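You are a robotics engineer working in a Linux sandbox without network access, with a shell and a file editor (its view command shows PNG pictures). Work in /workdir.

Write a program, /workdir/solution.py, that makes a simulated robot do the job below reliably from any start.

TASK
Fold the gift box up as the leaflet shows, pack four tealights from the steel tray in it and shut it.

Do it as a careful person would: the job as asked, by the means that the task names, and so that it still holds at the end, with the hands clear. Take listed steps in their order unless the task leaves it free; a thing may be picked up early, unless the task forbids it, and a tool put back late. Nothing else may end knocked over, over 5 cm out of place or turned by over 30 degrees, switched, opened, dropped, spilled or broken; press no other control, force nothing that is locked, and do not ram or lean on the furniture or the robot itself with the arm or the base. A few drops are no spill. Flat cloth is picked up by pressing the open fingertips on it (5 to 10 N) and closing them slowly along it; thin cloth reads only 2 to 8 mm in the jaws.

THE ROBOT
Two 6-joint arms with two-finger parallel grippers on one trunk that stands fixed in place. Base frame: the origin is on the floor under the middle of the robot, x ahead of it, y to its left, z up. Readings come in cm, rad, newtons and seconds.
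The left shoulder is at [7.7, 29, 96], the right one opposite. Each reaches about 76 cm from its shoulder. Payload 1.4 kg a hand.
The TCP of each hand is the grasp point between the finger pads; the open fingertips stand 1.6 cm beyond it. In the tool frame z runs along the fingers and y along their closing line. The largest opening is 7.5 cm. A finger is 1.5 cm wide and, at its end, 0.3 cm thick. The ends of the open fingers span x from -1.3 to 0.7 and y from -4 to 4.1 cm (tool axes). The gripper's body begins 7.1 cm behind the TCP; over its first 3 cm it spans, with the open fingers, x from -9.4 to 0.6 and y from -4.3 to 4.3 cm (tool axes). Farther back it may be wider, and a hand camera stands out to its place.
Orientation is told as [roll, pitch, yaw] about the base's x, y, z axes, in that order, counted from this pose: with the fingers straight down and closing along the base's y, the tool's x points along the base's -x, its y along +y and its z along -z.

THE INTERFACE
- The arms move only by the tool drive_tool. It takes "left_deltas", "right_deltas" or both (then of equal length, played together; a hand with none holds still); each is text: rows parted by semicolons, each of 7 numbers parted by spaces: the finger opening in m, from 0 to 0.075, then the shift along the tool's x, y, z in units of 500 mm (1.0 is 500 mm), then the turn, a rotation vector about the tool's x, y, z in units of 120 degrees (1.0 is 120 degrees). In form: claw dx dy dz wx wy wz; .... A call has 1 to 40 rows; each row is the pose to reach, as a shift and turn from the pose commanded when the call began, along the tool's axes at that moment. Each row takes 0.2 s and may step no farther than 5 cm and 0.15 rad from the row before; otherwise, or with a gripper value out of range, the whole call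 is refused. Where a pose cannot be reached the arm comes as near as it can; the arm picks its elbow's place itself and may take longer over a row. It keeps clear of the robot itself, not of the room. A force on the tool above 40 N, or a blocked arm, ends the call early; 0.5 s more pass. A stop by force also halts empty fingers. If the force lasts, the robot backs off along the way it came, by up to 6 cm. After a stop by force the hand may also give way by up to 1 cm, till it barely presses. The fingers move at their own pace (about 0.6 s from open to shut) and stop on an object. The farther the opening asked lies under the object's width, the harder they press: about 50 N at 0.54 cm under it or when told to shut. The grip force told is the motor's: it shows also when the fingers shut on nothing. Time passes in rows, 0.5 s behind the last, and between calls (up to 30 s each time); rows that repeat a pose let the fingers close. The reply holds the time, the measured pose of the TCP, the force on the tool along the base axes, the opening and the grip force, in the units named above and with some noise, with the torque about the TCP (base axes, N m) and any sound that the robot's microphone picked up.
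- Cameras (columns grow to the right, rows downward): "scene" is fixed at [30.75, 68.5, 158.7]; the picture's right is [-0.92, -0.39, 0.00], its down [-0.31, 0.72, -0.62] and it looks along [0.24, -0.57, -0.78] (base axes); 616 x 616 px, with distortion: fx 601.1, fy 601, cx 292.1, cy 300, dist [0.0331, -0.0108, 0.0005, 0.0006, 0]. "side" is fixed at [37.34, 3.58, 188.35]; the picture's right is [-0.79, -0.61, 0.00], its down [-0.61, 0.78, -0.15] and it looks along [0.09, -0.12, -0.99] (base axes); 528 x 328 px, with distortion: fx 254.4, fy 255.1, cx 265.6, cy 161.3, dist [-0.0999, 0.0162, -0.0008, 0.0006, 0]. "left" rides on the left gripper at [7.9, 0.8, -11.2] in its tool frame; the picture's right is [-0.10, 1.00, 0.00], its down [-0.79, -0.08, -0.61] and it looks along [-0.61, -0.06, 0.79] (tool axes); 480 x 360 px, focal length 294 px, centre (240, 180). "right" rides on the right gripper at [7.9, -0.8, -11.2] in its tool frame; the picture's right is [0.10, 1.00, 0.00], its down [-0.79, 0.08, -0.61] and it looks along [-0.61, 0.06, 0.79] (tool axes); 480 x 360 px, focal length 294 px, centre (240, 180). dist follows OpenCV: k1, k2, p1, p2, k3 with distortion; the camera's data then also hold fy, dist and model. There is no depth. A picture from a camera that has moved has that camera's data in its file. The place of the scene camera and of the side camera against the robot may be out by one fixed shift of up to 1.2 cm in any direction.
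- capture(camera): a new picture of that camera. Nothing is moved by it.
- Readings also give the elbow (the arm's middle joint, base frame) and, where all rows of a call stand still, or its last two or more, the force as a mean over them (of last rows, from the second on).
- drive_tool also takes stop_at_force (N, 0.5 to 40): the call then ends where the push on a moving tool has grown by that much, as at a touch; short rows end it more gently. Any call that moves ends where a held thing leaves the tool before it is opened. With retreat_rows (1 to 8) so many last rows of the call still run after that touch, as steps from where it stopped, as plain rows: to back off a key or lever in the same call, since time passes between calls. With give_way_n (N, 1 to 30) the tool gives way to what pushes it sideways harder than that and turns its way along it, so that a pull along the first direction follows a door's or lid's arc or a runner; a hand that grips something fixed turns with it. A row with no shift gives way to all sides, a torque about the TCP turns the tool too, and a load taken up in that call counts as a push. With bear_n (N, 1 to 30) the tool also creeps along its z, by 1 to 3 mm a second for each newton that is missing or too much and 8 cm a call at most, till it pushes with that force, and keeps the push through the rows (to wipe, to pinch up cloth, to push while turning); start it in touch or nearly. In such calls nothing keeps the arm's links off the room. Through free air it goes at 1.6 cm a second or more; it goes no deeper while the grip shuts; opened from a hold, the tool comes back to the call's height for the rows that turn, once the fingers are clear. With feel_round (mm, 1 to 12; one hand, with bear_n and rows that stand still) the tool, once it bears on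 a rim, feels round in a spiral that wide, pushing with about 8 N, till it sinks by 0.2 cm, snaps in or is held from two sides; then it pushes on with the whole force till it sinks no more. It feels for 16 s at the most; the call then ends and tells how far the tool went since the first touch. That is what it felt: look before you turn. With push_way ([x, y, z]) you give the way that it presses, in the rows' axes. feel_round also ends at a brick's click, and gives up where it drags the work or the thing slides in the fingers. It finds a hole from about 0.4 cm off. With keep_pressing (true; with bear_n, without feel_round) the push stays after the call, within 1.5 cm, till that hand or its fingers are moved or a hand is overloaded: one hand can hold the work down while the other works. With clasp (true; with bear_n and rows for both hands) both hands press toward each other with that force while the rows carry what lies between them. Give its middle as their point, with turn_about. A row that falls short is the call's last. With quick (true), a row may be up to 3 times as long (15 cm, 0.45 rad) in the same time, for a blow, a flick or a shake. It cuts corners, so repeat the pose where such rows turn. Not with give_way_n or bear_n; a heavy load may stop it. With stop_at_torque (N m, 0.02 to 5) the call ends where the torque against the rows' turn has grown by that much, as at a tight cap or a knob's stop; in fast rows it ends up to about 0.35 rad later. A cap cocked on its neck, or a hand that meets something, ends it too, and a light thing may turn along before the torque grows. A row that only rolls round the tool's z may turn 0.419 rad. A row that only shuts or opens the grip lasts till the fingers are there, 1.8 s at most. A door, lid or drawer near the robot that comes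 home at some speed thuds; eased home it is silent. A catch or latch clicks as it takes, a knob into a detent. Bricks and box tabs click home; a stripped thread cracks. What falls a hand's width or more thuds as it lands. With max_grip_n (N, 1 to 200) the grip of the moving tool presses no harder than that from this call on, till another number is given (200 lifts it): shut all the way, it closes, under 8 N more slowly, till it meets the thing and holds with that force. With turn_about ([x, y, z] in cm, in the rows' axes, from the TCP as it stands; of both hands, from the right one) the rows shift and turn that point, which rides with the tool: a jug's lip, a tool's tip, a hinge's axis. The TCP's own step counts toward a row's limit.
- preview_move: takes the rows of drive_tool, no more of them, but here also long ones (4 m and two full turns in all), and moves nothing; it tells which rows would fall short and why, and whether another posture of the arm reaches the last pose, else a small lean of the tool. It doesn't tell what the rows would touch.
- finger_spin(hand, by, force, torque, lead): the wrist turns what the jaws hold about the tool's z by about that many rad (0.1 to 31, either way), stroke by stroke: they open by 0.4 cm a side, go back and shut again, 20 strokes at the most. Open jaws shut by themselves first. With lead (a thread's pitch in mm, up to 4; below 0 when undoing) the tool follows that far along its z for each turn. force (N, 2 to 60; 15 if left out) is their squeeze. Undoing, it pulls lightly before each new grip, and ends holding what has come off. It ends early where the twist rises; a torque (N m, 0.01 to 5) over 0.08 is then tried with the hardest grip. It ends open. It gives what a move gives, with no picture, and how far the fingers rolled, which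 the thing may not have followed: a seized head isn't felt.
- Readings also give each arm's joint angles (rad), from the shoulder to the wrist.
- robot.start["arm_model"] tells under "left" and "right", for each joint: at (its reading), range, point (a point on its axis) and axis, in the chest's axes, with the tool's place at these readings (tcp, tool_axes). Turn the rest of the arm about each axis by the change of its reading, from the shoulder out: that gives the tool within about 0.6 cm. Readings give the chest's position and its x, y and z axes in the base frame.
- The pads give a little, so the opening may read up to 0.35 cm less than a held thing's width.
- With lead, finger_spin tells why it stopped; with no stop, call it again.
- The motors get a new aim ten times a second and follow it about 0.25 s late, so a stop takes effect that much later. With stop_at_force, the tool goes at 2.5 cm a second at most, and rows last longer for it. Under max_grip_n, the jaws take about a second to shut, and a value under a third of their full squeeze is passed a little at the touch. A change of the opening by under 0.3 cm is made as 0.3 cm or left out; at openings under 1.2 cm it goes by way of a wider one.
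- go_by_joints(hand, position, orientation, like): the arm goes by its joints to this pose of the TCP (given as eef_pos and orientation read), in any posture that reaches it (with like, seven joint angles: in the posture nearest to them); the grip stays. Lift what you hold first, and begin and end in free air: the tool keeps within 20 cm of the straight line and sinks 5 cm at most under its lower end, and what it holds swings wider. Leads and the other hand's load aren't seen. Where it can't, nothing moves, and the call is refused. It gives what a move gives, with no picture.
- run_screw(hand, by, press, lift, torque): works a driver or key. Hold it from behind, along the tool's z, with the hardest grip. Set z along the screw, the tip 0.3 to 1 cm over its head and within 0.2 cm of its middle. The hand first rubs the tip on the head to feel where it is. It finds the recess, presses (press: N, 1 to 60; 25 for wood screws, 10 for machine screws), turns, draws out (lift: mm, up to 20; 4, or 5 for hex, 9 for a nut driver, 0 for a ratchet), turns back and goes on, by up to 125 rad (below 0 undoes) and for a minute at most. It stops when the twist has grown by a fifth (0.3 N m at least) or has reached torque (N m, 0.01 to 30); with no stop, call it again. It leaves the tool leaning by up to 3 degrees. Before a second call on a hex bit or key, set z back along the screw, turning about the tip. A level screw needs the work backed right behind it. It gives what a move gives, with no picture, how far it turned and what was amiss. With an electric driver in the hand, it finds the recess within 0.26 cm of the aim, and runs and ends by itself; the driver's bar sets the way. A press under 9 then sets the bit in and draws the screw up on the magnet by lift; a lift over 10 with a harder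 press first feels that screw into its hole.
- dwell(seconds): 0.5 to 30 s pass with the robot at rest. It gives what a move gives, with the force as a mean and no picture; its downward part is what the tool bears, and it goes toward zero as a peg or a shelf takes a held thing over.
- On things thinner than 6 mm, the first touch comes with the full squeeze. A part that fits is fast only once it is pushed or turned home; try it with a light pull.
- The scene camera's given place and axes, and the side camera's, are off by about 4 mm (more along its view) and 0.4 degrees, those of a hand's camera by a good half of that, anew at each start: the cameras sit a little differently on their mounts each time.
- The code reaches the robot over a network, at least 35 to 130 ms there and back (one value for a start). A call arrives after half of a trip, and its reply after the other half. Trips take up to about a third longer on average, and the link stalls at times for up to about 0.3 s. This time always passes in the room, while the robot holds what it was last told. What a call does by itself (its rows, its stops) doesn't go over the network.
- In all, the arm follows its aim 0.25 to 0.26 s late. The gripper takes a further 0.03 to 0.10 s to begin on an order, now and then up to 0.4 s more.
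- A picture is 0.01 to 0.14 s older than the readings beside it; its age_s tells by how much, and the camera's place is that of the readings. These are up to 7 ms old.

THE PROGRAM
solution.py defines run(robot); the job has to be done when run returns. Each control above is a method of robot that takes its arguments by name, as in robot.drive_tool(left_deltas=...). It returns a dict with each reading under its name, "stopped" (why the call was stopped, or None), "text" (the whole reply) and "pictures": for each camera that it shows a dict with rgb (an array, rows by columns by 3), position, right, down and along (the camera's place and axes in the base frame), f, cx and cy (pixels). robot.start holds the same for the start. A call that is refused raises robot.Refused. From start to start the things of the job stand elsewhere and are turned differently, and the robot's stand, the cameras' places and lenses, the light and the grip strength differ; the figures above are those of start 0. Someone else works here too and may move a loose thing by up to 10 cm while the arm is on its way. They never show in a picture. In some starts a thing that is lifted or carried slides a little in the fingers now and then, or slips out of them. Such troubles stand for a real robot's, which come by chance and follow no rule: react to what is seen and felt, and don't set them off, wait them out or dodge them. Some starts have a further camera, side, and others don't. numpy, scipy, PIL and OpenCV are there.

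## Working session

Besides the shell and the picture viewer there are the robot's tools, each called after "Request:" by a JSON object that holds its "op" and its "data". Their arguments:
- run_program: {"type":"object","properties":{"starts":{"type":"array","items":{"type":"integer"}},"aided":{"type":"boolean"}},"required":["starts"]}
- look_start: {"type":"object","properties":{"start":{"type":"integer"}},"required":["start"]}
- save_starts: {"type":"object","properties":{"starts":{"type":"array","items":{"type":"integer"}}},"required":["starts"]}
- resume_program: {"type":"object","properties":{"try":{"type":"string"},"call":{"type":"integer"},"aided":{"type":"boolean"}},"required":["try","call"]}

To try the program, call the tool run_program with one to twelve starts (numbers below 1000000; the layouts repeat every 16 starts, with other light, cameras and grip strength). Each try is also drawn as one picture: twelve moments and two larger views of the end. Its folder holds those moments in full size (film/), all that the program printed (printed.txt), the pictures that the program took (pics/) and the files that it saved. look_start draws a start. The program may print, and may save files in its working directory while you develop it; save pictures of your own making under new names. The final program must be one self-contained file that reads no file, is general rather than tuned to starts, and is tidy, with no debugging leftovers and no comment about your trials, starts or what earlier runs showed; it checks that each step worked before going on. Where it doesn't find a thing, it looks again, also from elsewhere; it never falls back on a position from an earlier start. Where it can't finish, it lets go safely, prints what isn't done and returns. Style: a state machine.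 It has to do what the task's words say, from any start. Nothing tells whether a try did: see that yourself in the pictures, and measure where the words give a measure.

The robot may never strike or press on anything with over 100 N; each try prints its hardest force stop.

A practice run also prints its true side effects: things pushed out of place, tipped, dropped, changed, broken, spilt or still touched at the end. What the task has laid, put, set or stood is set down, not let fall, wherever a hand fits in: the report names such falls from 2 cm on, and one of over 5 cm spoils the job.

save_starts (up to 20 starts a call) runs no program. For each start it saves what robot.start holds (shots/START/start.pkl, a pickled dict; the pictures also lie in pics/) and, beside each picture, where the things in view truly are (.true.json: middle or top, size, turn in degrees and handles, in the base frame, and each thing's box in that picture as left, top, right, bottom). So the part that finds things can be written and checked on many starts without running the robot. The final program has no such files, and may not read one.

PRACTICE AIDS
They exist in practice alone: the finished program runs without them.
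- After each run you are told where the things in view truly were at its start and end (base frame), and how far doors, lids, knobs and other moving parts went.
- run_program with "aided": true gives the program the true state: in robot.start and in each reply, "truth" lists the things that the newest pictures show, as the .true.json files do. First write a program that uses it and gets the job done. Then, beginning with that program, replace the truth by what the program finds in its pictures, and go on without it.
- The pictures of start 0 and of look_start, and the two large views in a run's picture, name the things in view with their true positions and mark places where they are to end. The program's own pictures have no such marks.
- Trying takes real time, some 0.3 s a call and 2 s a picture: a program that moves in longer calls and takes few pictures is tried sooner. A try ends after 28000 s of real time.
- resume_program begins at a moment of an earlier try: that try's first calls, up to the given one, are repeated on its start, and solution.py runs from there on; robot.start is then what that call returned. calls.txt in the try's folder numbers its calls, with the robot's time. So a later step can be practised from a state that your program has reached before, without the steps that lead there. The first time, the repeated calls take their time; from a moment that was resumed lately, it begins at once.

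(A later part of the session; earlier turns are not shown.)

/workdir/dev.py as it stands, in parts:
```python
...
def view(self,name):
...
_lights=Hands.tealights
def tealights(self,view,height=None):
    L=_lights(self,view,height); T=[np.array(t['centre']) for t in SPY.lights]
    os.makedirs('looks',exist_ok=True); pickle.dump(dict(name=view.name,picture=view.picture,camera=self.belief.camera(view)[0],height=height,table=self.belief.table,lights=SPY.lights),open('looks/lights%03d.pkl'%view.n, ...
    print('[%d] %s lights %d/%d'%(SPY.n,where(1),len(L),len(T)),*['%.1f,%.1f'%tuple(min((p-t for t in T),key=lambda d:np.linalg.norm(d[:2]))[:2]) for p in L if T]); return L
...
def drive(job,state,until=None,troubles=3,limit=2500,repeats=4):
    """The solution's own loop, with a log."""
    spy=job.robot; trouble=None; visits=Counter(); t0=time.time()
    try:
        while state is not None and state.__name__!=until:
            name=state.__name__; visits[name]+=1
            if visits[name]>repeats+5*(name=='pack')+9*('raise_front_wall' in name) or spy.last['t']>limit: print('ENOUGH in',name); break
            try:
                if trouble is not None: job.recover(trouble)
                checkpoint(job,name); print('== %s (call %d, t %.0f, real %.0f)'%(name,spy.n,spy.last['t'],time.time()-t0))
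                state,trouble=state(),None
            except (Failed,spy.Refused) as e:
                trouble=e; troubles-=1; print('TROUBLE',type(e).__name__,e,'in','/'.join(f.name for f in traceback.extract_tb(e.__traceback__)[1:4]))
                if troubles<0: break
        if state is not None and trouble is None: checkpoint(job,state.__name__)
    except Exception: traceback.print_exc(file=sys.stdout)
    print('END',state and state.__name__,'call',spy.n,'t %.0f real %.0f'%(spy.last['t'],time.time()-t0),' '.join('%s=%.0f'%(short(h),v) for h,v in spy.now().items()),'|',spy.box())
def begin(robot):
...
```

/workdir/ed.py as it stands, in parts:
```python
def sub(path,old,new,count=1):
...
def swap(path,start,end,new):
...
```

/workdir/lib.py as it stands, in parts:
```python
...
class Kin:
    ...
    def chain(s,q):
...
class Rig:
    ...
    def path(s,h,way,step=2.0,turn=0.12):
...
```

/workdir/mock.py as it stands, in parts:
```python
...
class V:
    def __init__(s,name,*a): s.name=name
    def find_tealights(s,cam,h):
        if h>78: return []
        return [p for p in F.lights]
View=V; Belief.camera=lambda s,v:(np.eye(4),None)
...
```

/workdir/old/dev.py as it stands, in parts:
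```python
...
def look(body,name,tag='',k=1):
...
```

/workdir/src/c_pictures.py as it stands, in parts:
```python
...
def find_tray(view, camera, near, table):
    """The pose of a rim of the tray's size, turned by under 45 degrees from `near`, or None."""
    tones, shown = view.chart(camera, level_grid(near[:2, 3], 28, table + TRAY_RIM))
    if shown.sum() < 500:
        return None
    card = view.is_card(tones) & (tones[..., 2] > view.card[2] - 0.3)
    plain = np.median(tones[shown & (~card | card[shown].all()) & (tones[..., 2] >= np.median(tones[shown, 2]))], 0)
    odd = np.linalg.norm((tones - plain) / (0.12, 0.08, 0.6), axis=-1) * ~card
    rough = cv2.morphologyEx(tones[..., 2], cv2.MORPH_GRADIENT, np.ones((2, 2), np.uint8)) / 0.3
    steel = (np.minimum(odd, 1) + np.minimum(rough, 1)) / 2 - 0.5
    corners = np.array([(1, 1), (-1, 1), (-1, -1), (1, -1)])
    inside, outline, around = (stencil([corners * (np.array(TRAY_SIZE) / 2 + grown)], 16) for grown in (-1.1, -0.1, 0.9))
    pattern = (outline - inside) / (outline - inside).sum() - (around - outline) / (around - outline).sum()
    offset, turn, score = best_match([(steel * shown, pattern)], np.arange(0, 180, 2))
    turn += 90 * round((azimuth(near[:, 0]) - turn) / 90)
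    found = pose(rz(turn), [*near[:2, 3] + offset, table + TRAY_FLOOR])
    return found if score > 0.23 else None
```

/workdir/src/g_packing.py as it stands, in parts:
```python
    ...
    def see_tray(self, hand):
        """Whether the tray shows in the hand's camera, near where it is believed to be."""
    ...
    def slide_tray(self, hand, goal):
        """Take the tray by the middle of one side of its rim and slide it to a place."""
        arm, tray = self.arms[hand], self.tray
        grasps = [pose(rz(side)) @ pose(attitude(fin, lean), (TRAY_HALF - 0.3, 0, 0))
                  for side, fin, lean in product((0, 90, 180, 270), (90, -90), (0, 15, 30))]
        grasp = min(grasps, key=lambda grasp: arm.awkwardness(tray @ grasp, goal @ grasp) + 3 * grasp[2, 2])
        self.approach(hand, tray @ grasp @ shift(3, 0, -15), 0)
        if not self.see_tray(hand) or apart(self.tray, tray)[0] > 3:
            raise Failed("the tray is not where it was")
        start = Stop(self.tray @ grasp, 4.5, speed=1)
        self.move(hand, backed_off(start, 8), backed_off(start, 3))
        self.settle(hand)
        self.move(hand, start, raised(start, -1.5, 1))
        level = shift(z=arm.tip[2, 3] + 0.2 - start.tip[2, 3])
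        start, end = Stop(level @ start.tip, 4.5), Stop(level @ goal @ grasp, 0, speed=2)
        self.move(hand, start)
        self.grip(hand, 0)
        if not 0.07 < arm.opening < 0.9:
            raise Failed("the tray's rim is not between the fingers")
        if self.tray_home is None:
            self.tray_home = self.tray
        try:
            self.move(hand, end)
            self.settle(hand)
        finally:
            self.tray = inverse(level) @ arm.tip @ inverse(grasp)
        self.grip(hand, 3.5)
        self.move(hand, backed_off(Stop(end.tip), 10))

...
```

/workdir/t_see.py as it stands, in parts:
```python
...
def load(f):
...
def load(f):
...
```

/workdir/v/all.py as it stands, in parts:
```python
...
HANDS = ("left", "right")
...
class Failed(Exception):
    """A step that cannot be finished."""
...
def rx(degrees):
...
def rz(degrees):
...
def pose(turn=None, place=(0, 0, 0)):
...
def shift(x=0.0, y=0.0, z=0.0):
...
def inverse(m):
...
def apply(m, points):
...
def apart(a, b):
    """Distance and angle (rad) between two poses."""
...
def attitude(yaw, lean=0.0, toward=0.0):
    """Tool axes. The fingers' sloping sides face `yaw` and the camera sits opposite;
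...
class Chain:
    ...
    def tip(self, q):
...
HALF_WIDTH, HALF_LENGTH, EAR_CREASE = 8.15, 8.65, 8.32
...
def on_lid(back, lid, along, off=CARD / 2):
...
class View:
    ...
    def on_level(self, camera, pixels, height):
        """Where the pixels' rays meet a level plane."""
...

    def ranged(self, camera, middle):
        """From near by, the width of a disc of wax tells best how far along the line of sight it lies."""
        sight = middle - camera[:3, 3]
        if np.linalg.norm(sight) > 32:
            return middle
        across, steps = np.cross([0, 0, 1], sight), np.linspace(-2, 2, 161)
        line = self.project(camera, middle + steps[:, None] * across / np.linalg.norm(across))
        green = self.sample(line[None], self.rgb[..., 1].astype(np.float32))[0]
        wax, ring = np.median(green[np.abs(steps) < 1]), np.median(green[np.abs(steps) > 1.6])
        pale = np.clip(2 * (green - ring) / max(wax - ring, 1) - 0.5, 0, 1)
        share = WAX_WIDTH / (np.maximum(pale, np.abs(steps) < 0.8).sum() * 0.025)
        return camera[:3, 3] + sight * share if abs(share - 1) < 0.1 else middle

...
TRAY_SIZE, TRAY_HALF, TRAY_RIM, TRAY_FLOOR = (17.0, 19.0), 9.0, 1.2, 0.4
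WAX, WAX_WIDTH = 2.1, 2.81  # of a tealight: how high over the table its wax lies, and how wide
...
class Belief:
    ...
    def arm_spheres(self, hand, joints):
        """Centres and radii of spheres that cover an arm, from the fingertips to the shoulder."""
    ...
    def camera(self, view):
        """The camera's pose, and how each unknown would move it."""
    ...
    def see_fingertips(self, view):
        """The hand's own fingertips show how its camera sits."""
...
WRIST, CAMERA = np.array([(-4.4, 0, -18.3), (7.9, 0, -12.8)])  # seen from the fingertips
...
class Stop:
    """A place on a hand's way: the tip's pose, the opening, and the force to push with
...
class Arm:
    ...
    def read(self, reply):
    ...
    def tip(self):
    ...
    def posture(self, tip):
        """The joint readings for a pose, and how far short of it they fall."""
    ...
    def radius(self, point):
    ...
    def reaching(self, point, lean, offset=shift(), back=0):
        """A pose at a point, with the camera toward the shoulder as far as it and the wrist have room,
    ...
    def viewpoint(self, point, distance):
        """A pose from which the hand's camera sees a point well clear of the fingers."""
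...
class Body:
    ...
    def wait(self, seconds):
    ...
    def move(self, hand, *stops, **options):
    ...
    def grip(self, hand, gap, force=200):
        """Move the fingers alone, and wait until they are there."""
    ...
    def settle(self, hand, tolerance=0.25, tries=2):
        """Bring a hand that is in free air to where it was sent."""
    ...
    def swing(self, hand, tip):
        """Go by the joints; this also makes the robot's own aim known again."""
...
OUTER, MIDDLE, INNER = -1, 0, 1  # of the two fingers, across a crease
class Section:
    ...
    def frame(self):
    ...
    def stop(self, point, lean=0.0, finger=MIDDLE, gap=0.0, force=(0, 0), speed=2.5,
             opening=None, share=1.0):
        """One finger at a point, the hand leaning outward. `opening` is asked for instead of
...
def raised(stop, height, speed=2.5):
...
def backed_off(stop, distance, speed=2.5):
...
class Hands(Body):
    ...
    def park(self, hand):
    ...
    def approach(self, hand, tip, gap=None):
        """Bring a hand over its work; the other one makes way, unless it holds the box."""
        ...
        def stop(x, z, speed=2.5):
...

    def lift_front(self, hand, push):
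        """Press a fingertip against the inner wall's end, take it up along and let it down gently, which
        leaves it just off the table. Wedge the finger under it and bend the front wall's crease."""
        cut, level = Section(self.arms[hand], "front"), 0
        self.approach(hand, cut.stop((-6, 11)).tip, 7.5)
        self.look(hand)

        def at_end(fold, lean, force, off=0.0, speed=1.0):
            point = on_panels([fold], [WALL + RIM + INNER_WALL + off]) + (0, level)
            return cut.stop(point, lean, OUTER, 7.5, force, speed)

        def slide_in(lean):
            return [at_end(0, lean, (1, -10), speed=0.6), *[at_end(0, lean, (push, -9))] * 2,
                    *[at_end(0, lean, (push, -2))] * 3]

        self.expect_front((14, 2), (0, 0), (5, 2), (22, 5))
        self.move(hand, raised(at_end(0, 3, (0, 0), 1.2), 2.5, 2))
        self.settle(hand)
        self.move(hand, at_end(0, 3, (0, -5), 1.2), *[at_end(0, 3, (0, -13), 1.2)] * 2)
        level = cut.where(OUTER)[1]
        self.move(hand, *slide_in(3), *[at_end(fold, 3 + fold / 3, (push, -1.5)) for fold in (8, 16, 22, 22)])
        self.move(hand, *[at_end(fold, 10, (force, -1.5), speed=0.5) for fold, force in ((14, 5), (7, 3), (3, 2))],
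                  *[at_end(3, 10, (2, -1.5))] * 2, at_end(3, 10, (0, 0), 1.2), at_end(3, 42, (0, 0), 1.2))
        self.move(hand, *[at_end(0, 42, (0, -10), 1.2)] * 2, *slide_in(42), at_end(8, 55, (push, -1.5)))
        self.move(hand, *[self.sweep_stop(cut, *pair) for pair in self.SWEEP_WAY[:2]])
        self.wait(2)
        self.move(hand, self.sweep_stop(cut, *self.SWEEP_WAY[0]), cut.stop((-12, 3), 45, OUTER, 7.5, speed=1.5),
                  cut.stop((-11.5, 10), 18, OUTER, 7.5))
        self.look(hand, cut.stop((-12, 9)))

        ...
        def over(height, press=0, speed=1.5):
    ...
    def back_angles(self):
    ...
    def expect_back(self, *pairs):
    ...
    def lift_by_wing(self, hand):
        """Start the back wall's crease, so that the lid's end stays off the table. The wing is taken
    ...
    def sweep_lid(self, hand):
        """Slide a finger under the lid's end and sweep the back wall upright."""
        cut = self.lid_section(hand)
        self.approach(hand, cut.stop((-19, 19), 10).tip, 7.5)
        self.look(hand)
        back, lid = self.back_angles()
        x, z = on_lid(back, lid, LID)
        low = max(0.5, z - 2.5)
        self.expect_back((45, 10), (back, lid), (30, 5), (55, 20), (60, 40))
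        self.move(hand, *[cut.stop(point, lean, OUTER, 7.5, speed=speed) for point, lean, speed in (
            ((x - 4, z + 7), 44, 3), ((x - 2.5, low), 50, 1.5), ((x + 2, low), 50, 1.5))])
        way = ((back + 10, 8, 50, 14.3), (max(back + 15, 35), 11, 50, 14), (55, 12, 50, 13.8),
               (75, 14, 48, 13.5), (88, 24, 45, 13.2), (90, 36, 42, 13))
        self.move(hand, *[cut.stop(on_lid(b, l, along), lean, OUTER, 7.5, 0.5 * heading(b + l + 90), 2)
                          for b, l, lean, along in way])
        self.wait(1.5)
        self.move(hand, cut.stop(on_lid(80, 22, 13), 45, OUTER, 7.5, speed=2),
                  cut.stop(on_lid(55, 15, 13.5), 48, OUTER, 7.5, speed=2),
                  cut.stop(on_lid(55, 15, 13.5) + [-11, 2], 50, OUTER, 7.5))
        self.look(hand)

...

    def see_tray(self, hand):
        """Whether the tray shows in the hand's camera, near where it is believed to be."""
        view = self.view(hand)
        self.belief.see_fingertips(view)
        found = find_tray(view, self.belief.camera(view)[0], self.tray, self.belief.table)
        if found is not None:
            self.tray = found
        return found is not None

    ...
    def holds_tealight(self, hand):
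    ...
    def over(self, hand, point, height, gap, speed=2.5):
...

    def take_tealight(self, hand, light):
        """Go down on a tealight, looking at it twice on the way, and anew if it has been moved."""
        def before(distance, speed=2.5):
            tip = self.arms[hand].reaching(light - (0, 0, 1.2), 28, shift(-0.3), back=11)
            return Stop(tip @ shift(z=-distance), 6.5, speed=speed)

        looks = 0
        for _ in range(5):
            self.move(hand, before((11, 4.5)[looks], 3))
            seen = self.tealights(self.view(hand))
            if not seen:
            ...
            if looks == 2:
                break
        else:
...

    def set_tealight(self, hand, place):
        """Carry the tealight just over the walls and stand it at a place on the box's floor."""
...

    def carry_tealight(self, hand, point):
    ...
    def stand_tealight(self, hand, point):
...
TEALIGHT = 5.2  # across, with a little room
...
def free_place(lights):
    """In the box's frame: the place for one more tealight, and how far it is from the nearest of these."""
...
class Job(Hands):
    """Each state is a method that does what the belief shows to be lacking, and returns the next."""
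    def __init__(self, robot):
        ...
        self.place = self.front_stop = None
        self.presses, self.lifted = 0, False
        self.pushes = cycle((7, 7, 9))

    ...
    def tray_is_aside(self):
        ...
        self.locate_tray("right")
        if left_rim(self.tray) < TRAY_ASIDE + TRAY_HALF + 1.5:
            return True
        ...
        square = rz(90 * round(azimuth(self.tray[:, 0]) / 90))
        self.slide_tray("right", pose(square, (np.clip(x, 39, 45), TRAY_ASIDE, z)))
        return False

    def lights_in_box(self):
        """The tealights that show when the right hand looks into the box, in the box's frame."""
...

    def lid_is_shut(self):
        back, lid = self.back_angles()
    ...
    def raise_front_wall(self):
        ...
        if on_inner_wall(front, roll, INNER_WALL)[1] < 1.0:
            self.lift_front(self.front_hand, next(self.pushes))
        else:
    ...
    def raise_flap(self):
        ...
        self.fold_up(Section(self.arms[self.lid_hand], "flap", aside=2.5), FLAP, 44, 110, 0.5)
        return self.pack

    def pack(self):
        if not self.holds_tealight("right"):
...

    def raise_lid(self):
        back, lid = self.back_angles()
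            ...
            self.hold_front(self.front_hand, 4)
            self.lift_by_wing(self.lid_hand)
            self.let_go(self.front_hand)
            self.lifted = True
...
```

```bash
cd /workdir && python - <<'E'
from ed import *
sub('src/c_pictures.py','score > 0.23','score > 0.16')
sub('src/g_packing.py','if not self.see_tray(hand) or apart(self.tray, tray)[0] > 3:','if self.see_tray(hand) and apart(self.tray, tray)[0] > 3:')
sub('src/g_packing.py','self.move(hand, start, raised(start, -1.5, 1))','self.move(hand, start, raised(start, -1.5, 0.5))')
E
cat exp_lift2.py; cat tr.sh; grep -n "tray" runs/117_start50/log.txt | head -60
```

```text
import sys,os,glob; sys.path.insert(0,'/workdir')
import dev; from dev import *
CP={46:'109_start46/cp/222',39:'109_start39/cp/317',7:'107_start7/cp/208'}
def run(robot):
    job,name=dev.restore(glob.glob('/workdir/runs/'+CP[dev.START]+'_*')[0],robot)
    for a in job.arms.values(): a.__dict__.setdefault('astray',False)
    dev.drive(job,getattr(job,name),until='fold_back_ears',troubles=2,repeats=4)
#!/bin/bash
# tr.sh run_dir from to [grep -v pattern]
awk -v a=$2 -v b=$3 '{n=substr($1,2)+0; if(n>=a&&n<=b) print}' /workdir/runs/$1/trace.txt | grep -vE "${4:-settle|go_by}" | sed 's/^\[\([0-9]*\)\] [0-9]* /\1 /; s/ | *$//' | cut -c1-150
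6:== move_tray_aside (call 7, t 3, real 7)
7:[11] tray 35.4 -31.9 -14 true ([35.5, -32.5], -104.0)
8:[14] tray 35.4 -31.9 -14 true ([35.5, -32.5], -104.0)
9:== move_tray_aside (call 24, t 23, real 25)
10:[27] tray 38.5 -38.5 0 true ([39.0, -39.0], -91.0)
114:[634] tray 40.0 -37.5 0 true ([39.0, -39.0], -91.0)
115:[637] tray 39.0 -38.0 0 true ([39.0, -39.0], -91.0)
117:[650] tray 40.8 -37.9 0 true ([40.5, -39.0], -90.0)
118:[653] tray 41.8 -35.9 0 true ([40.5, -39.0], -90.0)
119:TROUBLE Failed the tray's rim is not between the fingers in raise_flap/tray_is_aside/slide_tray
121:[664] tray 40.8 -37.9 0 true ([40.5, -39.0], -90.0)
122:[667] tray 40.3 -37.9 0 true ([40.5, -39.0], -90.0)
124:[679] tray 41.3 -38.0 0 true ([41.0, -39.0], -90.0)
125:[682] tray 40.8 -38.0 0 true ([41.0, -39.0], -90.0)
127:[695] tray 41.7 -37.9 0 true ([41.5, -39.0], -90.0)
128:[698] tray 41.7 -37.9 0 true ([41.5, -39.0], -90.0)
130:[710] tray 42.1 -38.0 0 true ([41.5, -39.1], -90.0)
131:[713] tray 41.6 -38.0 0 true ([41.5, -39.1], -90.0)
133:[726] tray 43.6 -37.9 0 true ([42.0, -39.0], -90.0)
134:[729] tray 42.1 -37.9 0 true ([42.0, -39.0], -90.0)
136:[742] tray 44.1 -38.1 0 true ([43.6, -39.1], -89.0)
194:== return_tray (call 936, t 1422, real 1730)
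195:[940] tray 43.6 -38.6 0 true ([43.6, -39.1], -89.0)
196:[943] tray 43.6 -38.6 2 true ([43.6, -39.1], -89.0)
197:   [947] return_tray/slide_tray !! ['stopped in row 5 (right hand): the force on the tool passed its limit at 40 N (the readings are from after the stop)']
198:TROUBLE Stopped stopped in row 5 (right hand): the force on the tool passed its limit at 40 N (the readings are from after the stop); the commanded pose is now the measured one in return_tray/slide_tray/move
199:== return_tray (call 949, t 1436, real 1740)
200:[952] tray 43.6 -38.1 0 true ([43.6, -39.1], -89.0)
201:[955] tray 43.6 -38.6 0 true ([43.6, -39.1], -89.0)
202:== return_tray (call 966, t 1453, real 1754)
203:[969] tray 35.5 -32.5 -12 true ([35.8, -32.9], -102.0)
```

```bash
cd /workdir && ./tr.sh 117_start49 211 245 | cut -c1-170; echo; grep -n "lift_front" runs/117_start5[0-9]/log.txt runs/117_start4[89]/log.txt | grep -c .
```

```text
212 approach/rise l -11.7,-5.5,10.8 err -0.2,0.2,-0.2 g0.0 N42 F7
215 lift_front/approach l 0.1,-14.7,10.8 err 0.1,-0.1,-0.2 g7.5 N0 F6
217 raise_front_wall/lift_front l 0.3,-16.2,2.9 err 0.3,0.0,0.2 g7.5 N0 F2
219 raise_front_wall/lift_front l 0.8,-16.2,-0.3 err 0.8,0.0,-0.5 g7.5 N0 F10 |  | 41.7 6.5 -179
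220 raise_front_wall/lift_front l 0.6,-14.2,3.6 err 0.6,0.2,-0.4 g7.5 N3 F6 | fr=10 in=8 rim=9 | 41.7 6.5 -180
221 raise_front_wall/lift_front l -0.1,-17.4,2.6 err -0.1,-0.2,-0.1 g7.5 N0 F6 | fr=1 in=1 rim=1 | 41.8 6.5 -180
222 raise_front_wall/lift_front l 0.1,-16.2,3.7 err 0.1,0.3,-0.3 g7.5 N2 F5 | fr=3
223 raise_front_wall/lift_front l -0.1,-13.0,9.1 err -0.1,0.5,0.6 g7.5 N0 F7 | fr=0
224 lift_front/wait dwell
225 raise_front_wall/lift_front l -0.4,-16.2,11.1 err -0.4,0.4,-0.0 g7.5 N0 F3 |  | 41.8 6.5 -179
227 lift_front/look l -0.0,-20.5,9.1 err -0.0,0.1,0.1 g0.0 N46 F2
229 approach/rise l -0.7,-20.6,10.6 err -0.3,-0.1,-0.4 g0.0 N46 F3 |  | 41.8 6.6 -179
231 lift_front/approach l 0.1,-14.5,11.1 err 0.1,0.2,0.1 g7.5 N0 F5
233 raise_front_wall/lift_front l 0.3,-16.3,2.8 err 0.3,-0.0,0.1 g7.5 N0 F2
236 raise_front_wall/lift_front l 0.8,-16.1,-0.3 err 0.8,0.1,-0.5 g7.5 N0 F11
237 raise_front_wall/lift_front l 0.7,-13.9,3.6 err 0.7,0.5,-0.4 g7.5 N0 F6 | fr=11 in=9 rim=10 | 41.9 6.6 -179
238 raise_front_wall/lift_front l -0.3,-17.4,2.5 err -0.3,-0.2,-0.1 g7.5 N0 F5 | fr=1 in=1 rim=1
239 raise_front_wall/lift_front l 0.1,-16.1,3.8 err 0.1,0.4,-0.2 g7.5 N0 F5 | fr=3
240 raise_front_wall/lift_front l -0.1,-13.0,9.1 err -0.1,0.6,0.5 g7.5 N0 F6 | fr=0
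241 lift_front/wait dwell
242 raise_front_wall/lift_front l -0.3,-16.1,11.1 err -0.3,0.5,-0.0 g7.5 N0 F2
244 lift_front/look l 0.2,-20.7,9.2 err 0.2,-0.0,0.2 g0.0 N42 F2

74
```

```bash
cd /workdir && grep -n "lights\|TROUBLE\|!!" runs/117_start49/log.txt | tail -42 | cut -c1-170 | head -24; ls runs/117_start49/looks | grep lights | tr '\n' ' '; cat ed.py
```

```text
154:[722] spare_tealight lights 0/4
155:[725] spare_tealight lights 2/4 -0.0,-1.1 -0.1,-1.4
156:[728] spare_tealight lights 3/4 0.5,-0.3 0.6,-0.3 0.6,-0.4
157:[731] spare_tealight lights 0/4
158:[734] spare_tealight lights 0/4
159:TROUBLE Failed no more tealights are to be seen in pack/spare_tealight
161:[738] lights_in_box ri 192/162 x1 box 0.4 -0.2 -0 z0.4 | be-=91~2(88)
162:[738] lights_in_box lights 3/4 0.5,-0.0 0.4,-0.3 0.4,-0.3
163:[741] spare_tealight lights 0/4
164:[744] spare_tealight lights 0/4
165:[747] spare_tealight lights 2/4 0.0,-1.0 -0.1,-1.2
166:[750] spare_tealight lights 3/4 0.6,-0.1 0.6,-0.1 0.6,-0.1
167:[753] spare_tealight lights 0/4
168:[756] spare_tealight lights 0/4
169:TROUBLE Failed no more tealights are to be seen in pack/spare_tealight
171:[760] lights_in_box ri 192/162 x1 box 0.4 -0.3 0 z0.4 |
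172:[760] lights_in_box lights 3/4 0.6,0.1 0.3,-0.3 0.3,-0.4
173:[763] spare_tealight lights 0/4
174:[766] spare_tealight lights 0/4
175:[769] spare_tealight lights 2/4 0.1,-0.8 0.0,-1.1
176:[772] spare_tealight lights 3/4 0.6,0.0 0.7,-0.0 0.7,-0.0
177:[775] spare_tealight lights 0/4
178:[778] spare_tealight lights 0/4
179:TROUBLE Failed no more tealights are to be seen in pack/spare_tealight
lights616.pkl lights619.pkl lights621.pkl lights623.pkl lights629.pkl lights638.pkl lights641.pkl lights643.pkl lights645.pkl lights649.pkl lights657.pkl lights660.pkl lights662.pkl lights664.pkl lights673.pkl lights676.pkl lights678.pkl lights680.pkl lights686.pkl lights694.pkl lights697.pkl lights700.pkl lights703.pkl lights706.pkl lights709.pkl lights712.pkl lights716.pkl lights719.pkl lights722.pkl lights725.pkl lights728.pkl lights731.pkl lights734.pkl lights738.pkl lights741.pkl lights744.pkl lights747.pkl lights750.pkl lights753.pkl lights756.pkl lights760.pkl lights763.pkl lights766.pkl lights769.pkl lights772.pkl lights775.pkl lights778.pkl lights782.pkl lights785.pkl lights788.pkl lights791.pkl lights794.pkl lights797.pkl lights800.pkl lights804.pkl lights807.pkl lights810.pkl lights813.pkl lights816.pkl lights819.pkl lights822.pkl def sub(path,old,new,count=1):
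    path='/workdir/'+(path if '.' in path else 'src/'+{'a':'a_geometry','b':'b_box','c':'c_pictures','d':'d_belief','e':'e_arms','f':'f_folding','g':'g_packing','h':'h_job'}[path]+'.py')
    s=open(path).read(); assert old in s,(path,old[:80]); open(path,'w').write(s.replace(old,new,count))
def swap(path,start,end,new):
    path='/workdir/'+(path if '.' in path else 'src/'+{'a':'a_geometry','b':'b_box','c':'c_pictures','d':'d_belief','e':'e_arms','f':'f_folding','g':'g_packing','h':'h_job'}[path]+'.py')
    s=open(path).read(); a=s.index(start); b=len(s) if end is None else s.index(end,a+1); open(path,'w').write(s[:a]+new+s[b:])
```

```bash
cd /workdir && sed -n '/raise_lid/,/make_room/p' runs/117_start51/log.txt | cut -c1-190
```

```text
== raise_lid (call 558, t 882, real 1034)
[562] hold_front le 81/73 x1 box -0.1 0.3 -1 z0.4 | fe-=96~12(90)*
[569] lift_by_wing ri 127/125 x1 box 0.0 0.0 -0 z0.4 | fe-=96~12(90)*
[584] lift_by_wing ri 140/146 x4 box 0.0 0.1 0 z0.4 | bk=11~2(15?) fe-=96~12(90)*
== raise_lid (call 586, t 920, real 1101)
[590] stop_front le 109/96 x1 box 0.1 0.0 -0 z0.4 | fr=91~1(90) fe-=96~12(90)*
[595] sweep_lid ri 135/145 x1 box 0.1 0.0 -0 z0.4 | fe-=96~12(90)*
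[600] sweep_lid ri 72/71 x10 LOST box 0.1 -0.1 -0 z0.4 | lid=2~2(13)* fe-=96~12(90)*
TROUBLE Lost the box is not where it was in raise_lid/sweep_lid/look
[606] survey/<genexpr> sc 78/158 x2 LOST box 1.6 -15.7 12 z0.4 | lid=2~2(12)* fe-=96~12(90)*
[607] survey/<genexpr> si 115/262 x2 LOST box 1.6 -15.7 12 z0.4 | bk=13~2(39)* lid=2~2(12)*
[608] survey/<genexpr> le 178/162 x2 box 0.4 0.3 -1 z0.4 | bk=15~2(39)* lid=1~2(12)*
[609] survey/<genexpr> ri 80/157 x2 LOST box 0.4 0.3 -1 z0.4 | bk=15~2(39)* lid=1~2(12)*
[612] survey/<genexpr> sc 145/221 x2 box 0.5 -0.0 2 z0.4 | rim=97~7(81)* bk=20~1(39?) lid=5~2(12)*
[613] survey/<genexpr> si 155/233 x2 box 0.4 -0.1 2 z0.4 | lid=5~2(12)*
[614] survey/<genexpr> le 35/43 x2 box 0.4 -0.0 2 z0.4 | lid=5~2(12)*
[615] survey/<genexpr> ri 1/56 x2 LOST box 0.4 -0.0 2 z0.4 | lid=5~2(12)*
== raise_lid (call 615, t 956, real 1146)
[619] hold_front le 74/64 x1 box 0.2 -0.0 1 z0.4 | bk=36~4(39) lid=10~8(12?)
[625] lift_by_wing ri 2/29 x2 LOST box 0.4 -0.2 2 z0.4 | lid=10~8(54)* fl=49~3(114)*
TROUBLE Lost the box is not where it was in raise_lid/lift_by_wing/look
[632] survey/<genexpr> sc 270/216 x1 box 0.3 -0.1 -0 z0.4 | lid=34~2(26)* fl=59~2(66)*
[633] survey/<genexpr> si 280/224 x1 box 0.3 -0.1 0 z0.4 | rim=92~7(81) in=96~8(98) lid=33~2(26)* fl=59~2(66)*
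[634] survey/<genexpr> le 243/195 x1 box 0.3 -0.1 0 z0.4 | lid=33~2(26)* fl=60~2(66)*
[635] survey/<genexpr> ri 88/80 x1 box 0.3 -0.0 0 z0.3 | lid=32~1(26)*
== raise_lid (call 635, t 978, real 1176)
== shut_lid (call 635, t 978, real 1176)
[639] stop_front le 95/95 x1 box 0.2 -0.1 0 z0.3 |
[644] shut_lid ri 53/55 x1 box 0.1 0.0 0 z0.3 |
== raise_lid (call 644, t 989, real 1184)
== shut_lid (call 644, t 989, real 1184)
[652] close_lid le 68/66 x3 box -0.0 -0.1 0 z0.3 | bk=91~1(90) lid=64~2(64)
[662] close_lid le 74/67 x1 box -0.1 0.1 1 z0.3 | lid=88~5(95)* fl=64~6(85)* s-=96~2(91)
== shut_lid (call 662, t 1017, real 1223)
== make_room (call 662, t 1017, real 1223)
```

```bash
cd /workdir && python - <<'E'
import pickle,cv2,numpy as np
ims=[]
for n in (697,700,709,712):
    d=pickle.load(open('runs/117_start49/looks/lights%d.pkl'%n,'rb')); ims.append(d['picture']['rgb'][:,:,::-1])
    if n==697: print([ (l['centre'],l.get('tilt'),l['size']) for l in d['lights']])
ims.append(cv2.resize(cv2.imread('runs/117_start51/looks/600.jpg'),(480,360)))
ims.append(cv2.resize(cv2.imread('runs/117_start51/looks/595.jpg'),(480,360)))
cv2.imwrite('v/a.png',np.vstack([np.hstack(ims[:3]),np.hstack(ims[3:])]))
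E
```

```text
[([43.4, 10.2, 75.3], 0, [4.9, 4.9, 2.0]), ([44.3, 4.7, 75.3], 0, [4.9, 4.9, 2.0]), ([51.5, -37.7, 75.9], 167, [4.9, 4.9, 2.0]), ([38.6, 4.6, 75.3], 0, [4.9, 4.9, 2.0])]
```

View /workdir/v/a.png

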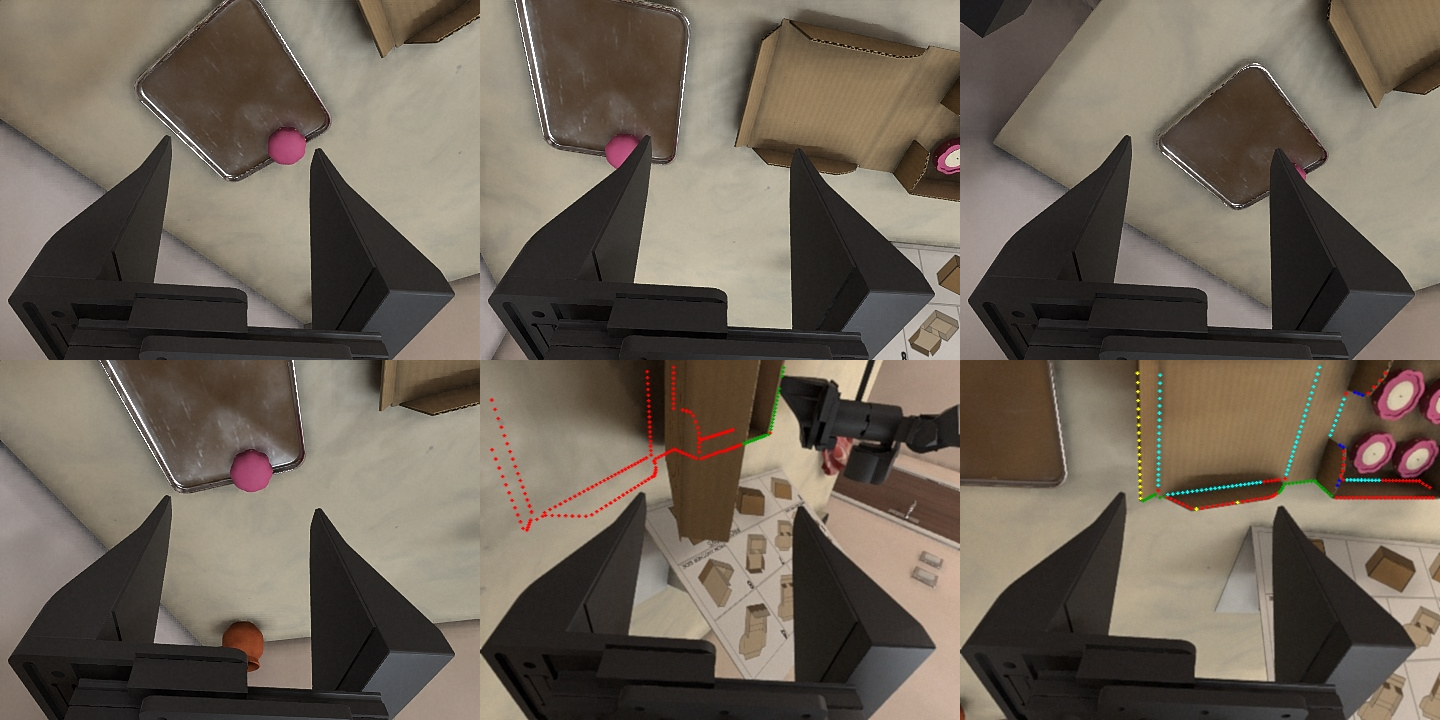

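```bash
cd /workdir && python - <<'E'
from ed import *
# vision: overturned tealights
swap('c','    def find_tealights(','    def ranged(','''    def pink(self):
        warm, red, _ = np.moveaxis(self.tones, -1, 0)
        return (red > 0.4) & (red > warm + 0.03)

    def discs(self, mask, camera, height):
        """The round patches of a mask, as if they lay at that height: middles, and the two radii."""
        labels, _ = ndimage.label(mask)
        for i, window in enumerate(ndimage.find_objects(labels)):
            pixels = np.argwhere(labels[window] == i + 1)[:, ::-1] + (window[1].start, window[0].start)
            if len(pixels) >= 6:
                points = self.on_level(camera, pixels, height)
                radii = 2 * np.sqrt(np.maximum(np.linalg.eigvalsh(np.cov(points[:, :2].T)), 0))
                filled = len(pixels) / (4 * np.pi * np.sqrt(max(np.linalg.det(np.cov(pixels.T)), 1e-3)))
                if radii[0] > 0.65 * radii[1] and filled > 0.75:
                    yield points.mean(0), radii, filled

    def find_tealights(self, camera, height):
        """The middles of pale discs of wax in pink rings, the wax lying at that height."""
        wax = ndimage.binary_fill_holes(self.pink()) & ~self.pink()
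        return [self.ranged(camera, middle) for middle, radii, _ in self.discs(wax, camera, height)
                if 0.8 < radii.mean() < 2.0]

    def find_overturned(self, camera, height):
        """The same points of tealights that lie on their wax, and so are pink all over."""
        return [middle + (0, 0, 0.9) for middle, radii, filled in self.discs(self.pink(), camera, height - 0.9)
                if 1.9 < radii.mean() < 3.1 and filled > 0.9]

''')
# lid
sub('g','''                  cut.stop(on_lid(55, 15, 13.5) + [-11, 2], 50, OUTER, 7.5))
        self.look(hand)''','''                  cut.stop(on_lid(55, 15, 13.5) + [-11, 2], 50, OUTER, 7.5), cut.stop((-21, 22), 15, gap=7.5))
        self.look(hand)''')
sub('g','self.expect_back((45, 10), (back, lid), (30, 5), (55, 20), (60, 40))','self.expect_back((42, 11), (back, lid), (30, 5), (55, 20), (60, 40))')
sub('h','''            self.lift_by_wing(self.lid_hand)
''','''            if self.back_angles()[0] < 26:
                self.lift_by_wing(self.lid_hand)
''')
# tray
sub('h','TRAY_ASIDE + TRAY_HALF + 1.5:','TRAY_ASIDE + TRAY_HALF + 1.5 + 0.5 * self.slides:')
sub('h','''TRAY_ASIDE, z)))
''','''TRAY_ASIDE, z)))
        self.slides += 1
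''')
sub('h','self.presses, self.lifted = 0, False','self.presses, self.slides, self.lifted = 0, 0, False')
sub('h','self.pushes = cycle((7, 7, 9))','self.wedges = cycle(((7, 18), (7, 8), (7, 42), (9, 25)))')
sub('h','next(self.pushes)','*next(self.wedges)')
# front
sub('f','def lift_front(self, hand, push):','def lift_front(self, hand, push, slant):')
sub('f','''for fold in (8, 16, 22, 22)])
''','''for fold in (8, 16, 22, 22)])
        self.wait(3)
''')
sub('f','at_end(3, 42, (0, 0), 1.2))','at_end(3, slant, (0, 0), 1.2))')
sub('f','''        self.move(hand, *[at_end(0, 42, (0, -10), 1.2)] * 2, *slide_in(42), at_end(8, 55, (push, -1.5)))
''','''        self.move(hand, *[at_end(0, slant, (0, -12), 1.2)] * 2, *slide_in(slant), *[
            at_end(fold, lean, (push, -1.5)) for fold, lean in zip((8, 13, 15), np.linspace(slant, 57, 4)[1:])])
''')
# tealights
swap('g','    def tealights(','    def see_tray(','''    def tealights(self, view, height=None, overturned=False):
        self.belief.see_fingertips(view)
        find = view.find_overturned if overturned else view.find_tealights
        return find(self.belief.camera(view)[0], self.belief.table + WAX if height is None else height)

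''')
sub('g','def take_tealight(self, hand, light):','def take_tealight(self, hand, light, overturned=False):')
sub('g','''reaching(light - (0, 0, 1.2), 28, shift(-0.3), back=11)''','''reaching(light - (0, 0, 1.2 + 0.3 * overturned), 28, shift(-0.3), back=11)''')
sub('g','seen = self.tealights(self.view(hand))','seen = self.tealights(self.view(hand), overturned=overturned)')
sub('g','''    def set_tealight(''','''    def turn_tealight_over(self):
        """Pass it from the right hand to the left one, which takes it from the other side."""
        middle = np.array([42, -8, self.belief.table + 16])
        giver, taker = (Stop(pose(rx(turn) @ attitude(yaw, 28), middle) @ shift(-0.3, 0, 0.5), gap)
                        for turn, yaw, gap in ((90, -90, 0), (-90, 0, 7.5)))
        lifted = Stop(shift(z=middle[2] - self.arms["right"].tip[2, 3]) @ self.arms["right"].aimed_tip)
        self.move("right", lifted, self.over("right", middle, 16, 0), giver, through=False)
        self.settle("right")
        self.parked.discard("left")
        self.swing("left", backed_off(taker, 12).tip)
        self.move("left", backed_off(taker, 8), backed_off(taker, 3), backed_off(taker, 0, 1))
        self.settle("left")
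        self.grip("left", 0, 12)
        if self.holds_tealight("left"):
            self.grip("right", 7.5)
            self.move("right", backed_off(Stop(giver.tip), 10))
            self.park("right")
            self.move("left", self.over("left", middle, 16, 0), through=False)
        else:
            self.grip("left", 7.5)
            self.move("left", backed_off(taker, 12))
            raise Failed("the left hand has missed the tealight")

    def set_tealight(''')
sub('dev.py','def tealights(self,view,height=None):\n    L=_lights(self,view,height)','def tealights(self,view,height=None,overturned=False):\n    L=_lights(self,view,height,overturned)')
E
cat > t_over.py <<'E'
import glob,pickle,sys
sys.path.insert(0,'/workdir'); import dev; from dev import *
import importlib
n=0; extra=0; miss=0; old=0
for p in sorted(glob.glob('runs/117_start*/looks/lights*.pkl')):
    d=pickle.load(open(p,'rb')); v=View(d['name'],d['picture'],None,None); h=d['height'] or d['table']+WAX
    L=v.find_tealights(d['camera'],h); O=v.find_overturned(d['camera'],h); n+=len(L)
    pink=v.pink(); labels,_=ndimage.label(ndimage.binary_fill_holes(pink)&~pink); k=0
    for i,w in enumerate(ndimage.find_objects(labels)):
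        r,c=np.nonzero(labels[w]==i+1)
        if len(r)<6: continue
        pts=v.on_level(d['camera'],np.c_[c+w[1].start,r+w[0].start],h); ra=2*np.sqrt(np.maximum(np.linalg.eigvalsh(np.cov(pts[:,:2].T)),0))
        k+= ra[0]>.65*ra[1] and .8<ra.mean()<2
    old+=k
    if O and ('start49' not in p or int(p[-7:-4])<716): print(p[5:],[o.round(1) for o in O],[l['centre'] for l in d['lights'] if l.get('tilt',0)>20])
print(n,old)
E
python t_over.py | cut -c1-150; cat mock.py | head -30
```

```text
117_start49/looks/lights676.pkl [array([ 51.2, -37.4,  76.5])] [[51.5, -37.7, 75.9]]
117_start49/looks/lights697.pkl [array([ 51. , -37.4,  76.5])] [[51.5, -37.7, 75.9]]
117_start49/looks/lights703.pkl [array([ 51.9, -37.9,  76.5])] [[51.5, -37.7, 75.9]]
117_start49/looks/lights712.pkl [array([ 51.6, -37.7,  76.5])] [[51.5, -37.7, 75.9]]
537 537
"""Kinematic mock: catches exceptions, shortfalls and clearances."""
import glob,pickle,json,time,sys,traceback
exec(compile(''.join(open(f).read() for f in sorted(glob.glob('/workdir/src/*.py'))),'/workdir/v/mock_all.py','exec'))
open('/workdir/v/mock_all.py','w').write(''.join(open(f).read() for f in sorted(glob.glob('/workdir/src/*.py'))))
np.set_printoptions(linewidth=200,suppress=True,precision=1)
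from collections import defaultdict
def where():
    st=[f.name for f in traceback.extract_stack() if f.filename.endswith('mock_all.py') and f.name not in('run','call','play','move','move_both','trace','steps','<dictcomp>','<listcomp>')]
    return '/'.join(st[:3])
class Fake:
    class Refused(Exception): pass
    def __init__(s,k):
        s.start=pickle.load(open(f'shots/{k}/start.pkl','rb')); st=s.start
        chest=pose(np.array(st['chest axes']).T,st['chest position'])
        s.ch={h:Chain(st['arm_model'][h],chest) for h in HANDS}
        s.q={h:np.array(st[h+'_joint angles'])[JOINTS] for h in HANDS}; s.gap={h:7.5 for h in HANDS}
        s.cmd={h:s.ch[h].tip(s.q[h]) for h in HANDS}; s.n=0; s.t=0; s.pics=0; s.worst=defaultdict(dict); s.time=Counter()
        s.tr={}
        for f in glob.glob(f'shots/{k}/pics/*.true.json'):
            for t in json.load(open(f))['things']: s.tr[t['name']]=t
    def note(s,kind,v,lim,sign=1):
        if sign*v>sign*lim:
            w=where(); s.worst[w][kind]=sign*max(sign*v,sign*s.worst[w].get(kind,v))
    def reply(s):
        s.n+=1; r={'stopped':None,'text':''}
        for h in HANDS:
            q=s.job.arms[h].aim if hasattr(s,'job') else s.q[h]
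            r[h+'_joint angles']=np.insert(q,2,0).tolist(); r[h+'_finger_gap']=s.gap[h]; r[h+'_grip_force']=10
        return r
    def check(s):
```

```bash
cd /workdir && python - <<'E'
from ed import *
swap('h','    def lights_in_box(','    def lid_is_shut(','''    def in_box(self, point):
        return np.abs(apply(inverse(self.belief.box), point)[:2]).max() < HALF_LENGTH

    def lights_in_box(self):
        """The upright tealights that show when the right hand looks into the box, in the box's frame."""
        self.approach("right", self.arms["right"].viewpoint(self.belief.box[:3, 3], 35), 7)
        lights = self.tealights(self.look("right"))
        return [apply(inverse(self.belief.box), light) for light in lights if self.in_box(light)]

    def spare_tealight(self):
        """One that is still to be packed, in the tray or wherever it has got to, and whether it is overturned."""
        arm, box, tray = self.arms["right"], self.belief.box[:3, 3], self.tray[:3, 3]
        for point in (tray, tray + (0, 12, 0), (tray + box) / 2, box - (0, 10, 0), box,
                      tray - (10, 0, 0), tray + (8, 0, 0)):
            self.approach("right", arm.viewpoint(point, 36), 7)
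            view = self.view("right")
            for overturned in (False, True):
                lights = [light for light in self.tealights(view, overturned=overturned)
                          if (overturned or not self.in_box(light)) and arm.radius(light) < 62]
                if lights:
                    return min(lights, key=arm.radius), overturned
        raise Failed("no more tealights are to be seen")

    def off_its_place(self, light):
        return min([np.linalg.norm(light - place) for place in self.settled] + [99])

''')
swap('h','    def pack(self):','    def raise_lid(','''    def pick_tealight(self):
        if any(map(self.holds_tealight, HANDS)):
            return self.pack_tealight
        lights = sorted(self.lights_in_box(), key=self.off_its_place)
        self.place, room = free_place(lights)
        if lights and (self.off_its_place(lights[-1]) > 2.5 or len(lights) < 4 and room < TEALIGHT):
            # This one has slipped into the box, and is stood anew.
            self.settled.append(lights[-1])
            light, self.overturned = apply(self.belief.box, lights[-1]), False
            self.place = free_place(lights[:-1])[0]
        elif len(lights) < 4:
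            light, self.overturned = self.spare_tealight()
        else:
            return self.raise_lid
        self.take_tealight("right", light, self.overturned)
        return self.pack_tealight

    def pack_tealight(self):
        if self.overturned and self.holds_tealight("right"):
            self.turn_tealight_over()
        for hand in filter(self.holds_tealight, HANDS):
            self.set_tealight(hand, self.place)
            self.settled.append(self.place)
        return self.pick_tealight

''')
sub('h','        return self.pack\n','        return self.pick_tealight\n')
sub('h','''        self.presses, self.slides, self.lifted = 0, 0, False
''','''        self.presses = self.slides = 0
        self.lifted = self.overturned = False
        self.settled = []  # the places in the box where tealights have been stood
''')
sub('dev.py',"5*(name=='pack')","5*('tealight' in name)")
E
cat > exp118.py <<'E'
import sys; sys.path.insert(0,'/workdir')
import dev; from dev import *
def run(robot):
    job=dev.begin(robot)
    if dev.START<60: return dev.drive(job,job.find_things,until='roll_front_wall',troubles=3,repeats=2)
    dev.drive(job,job.find_things,until='raise_first_side')
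    def tell(w): print(w,[(l['centre'],l['tilt']) for l in dev.SPY.lights],[(h,a.opening,a.squeeze) for h,a in job.arms.items()])
    try:
        light,o=job.spare_tealight(); job.take_tealight('right',light,o)
        for k in range(3):
            job.turn_tealight_over(); job.view('left'); tell('passed')
            p=np.array([40,-14,76.]); job.carry_tealight('left',p); job.stand_tealight('left',p)
            job.approach('right',job.arms['right'].viewpoint(p,36),7); v=job.view('right'); tell('stood')
            for o in (True,False):
                L=[l for l in job.tealights(v,overturned=o) if np.linalg.norm(l-p)<6]
                if L: break
            print(o,L); job.take_tealight('right',L[0],o); tell('taken')
    except Exception: traceback.print_exc(file=sys.stdout)
E
cat > t_hand.py <<'E'
import sys; sys.argv=['x','1']
src=open('/workdir/mock.py').read().split('class Fake')[0]; exec(src)
st=pickle.load(open('shots/1/start.pkl','rb'))
class R: start=st
job=Job(R())
for middle in ([42,-8,90],[42,-4,90],[40,-8,92]):
    out=[]
    for h,(turn,yaw) in (('right',(90,-90)),('left',(-90,0))):
        t=pose(rx(turn)@attitude(yaw,28),middle)@shift(-.3,0,.5)
        for b in (0,12):
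            q,s=job.arms[h].posture(t@shift(z=-b)); c,r=job.belief.arm_spheres(h,q); print(middle,h,b,np.degrees(q).round(),round(s,2),'low',(c[:,2]-r).min().round(1),'cam',apply(t@shift(z=-b),CAMERA).round())
E
python t_hand.py
```

```text
[42, -8, 90] right 0 [  7.  32. 114.  22.  29. 104.] 0.0 low 83.5 cam [ 42. -15. 102.]
[42, -8, 90] right 12 [-10.  33.  97.  68.  30.  69.] 0.0 low 89.2 cam [ 42. -26. 108.]
[42, -8, 90] left 0 [ 32.  48. 126. -84.  60.  90.] 0.0 low 84.0 cam [30. -1. 90.]
[42, -8, 90] left 12 [ 20.  34. 150. -85.  46.  83.] 1.19 low 85.1 cam [24. 10. 90.]
[42, -4, 90] right 0 [ 13.  32. 115.  11.  30. 115.] 0.1 low 83.6 cam [ 42. -11. 102.]
[42, -4, 90] right 12 [ -4.  29. 103.  55.  28.  82.] 0.0 low 89.2 cam [ 42. -22. 108.]
[42, -4, 90] left 0 [ 27.  45. 131. -85.  54.  89.] 0.23 low 84.2 cam [30.  3. 90.]
[42, -4, 90] left 12 [ 12.  33. 152. -85.  38.  82.] 1.18 low 85.0 cam [24. 14. 90.]
[40, -8, 92] right 0 [  7.  26. 119.  23.  29. 105.] 0.0 low 85.5 cam [ 40. -15. 104.]
[40, -8, 92] right 12 [-11.  28. 101.  71.  30.  68.] 0.0 low 91.2 cam [ 40. -26. 110.]
[40, -8, 92] left 0 [ 34.  42. 131. -83.  62.  90.] 0.01 low 86.0 cam [28. -1. 92.]
[40, -8, 92] left 12 [ 21.  27. 155. -85.  48.  84.] 1.04 low 86.9 cam [22. 10. 92.]
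```

```bash
cd /workdir && cat > t_hand.py <<'E'
import sys; sys.argv=['x','1']
src=open('/workdir/mock.py').read().split('class Fake')[0]; exec(src)
st=pickle.load(open('shots/1/start.pkl','rb'))
class R: start=st
job=Job(R()); print(np.degrees(job.arms['left'].chain.limits).round().T)
res=[]
for x,y,tilt,yawall,spin in product((42,47),(-12,-4),(0,15,30),(-20,0,20),(0,)):
    worst=0; qs=[]
    for h,(turn,yaw) in (('right',(90,-90)),('left',(-90,0))):
        t=pose(rz(yawall)@rx(turn+tilt)@attitude(yaw,28),(x,y,90))@shift(-.3,0,.5)
        for b in (0,10):
            a=job.arms[h]; q,s=a.posture(t@shift(z=-b)); m=np.degrees(np.minimum(q-a.chain.limits[:,0],a.chain.limits[:,1]-q)).min()
            worst=max(worst,30-m+10*s); qs.append(np.degrees(q[3:]).round())
    res.append((worst,(x,y,tilt,yawall),qs))
for r in sorted(res,key=lambda r:r[0])[:5]: print(round(r[0]),r[1],*r[2])
E
python t_hand.py
```

```text
[[-148.  -88.    2.  -88.    2. -118.]
 [ 173.  118.  175.   88.  178.  118.]]
27 (42, -12, 15, 0) [30. 13. 88.] [81. 20. 44.] [-53.  67.  77.] [-58.  61.  75.]
29 (47, -12, 0, 0) [43. 28. 90.] [77. 30. 66.] [-72.  61.  90.] [-85.  53.  89.]
30 (47, -12, 15, 0) [38. 13. 88.] [81. 18. 52.] [-47.  63.  76.] [-52.  57.  74.]
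32 (47, -4, 0, 0) [ 19.  30. 113.] [53. 28. 88.] [-79.  52.  90.] [-85.  40.  86.]
34 (47, -4, 15, 0) [  9.  16. 115.] [54. 13. 77.] [-51.  54.  73.] [-51.  45.  69.]
```

```bash
cd /workdir && python - <<'E'
from ed import *
sub('g','np.array([42, -8, self.belief.table + 16])','np.array([45, -12, self.belief.table + 16])')
sub('g','((90, -90, 0), (-90, 0, 7.5))','((98, -90, 0), (-82, 0, 7.5))')
sub('g','backed_off(Stop(giver.tip), 10)','backed_off(Stop(giver.tip), 8)')
E
cp solution.py sol117.py; cp exp118.py solution.py; python -c "import dev"
```

```text
(no output)
```

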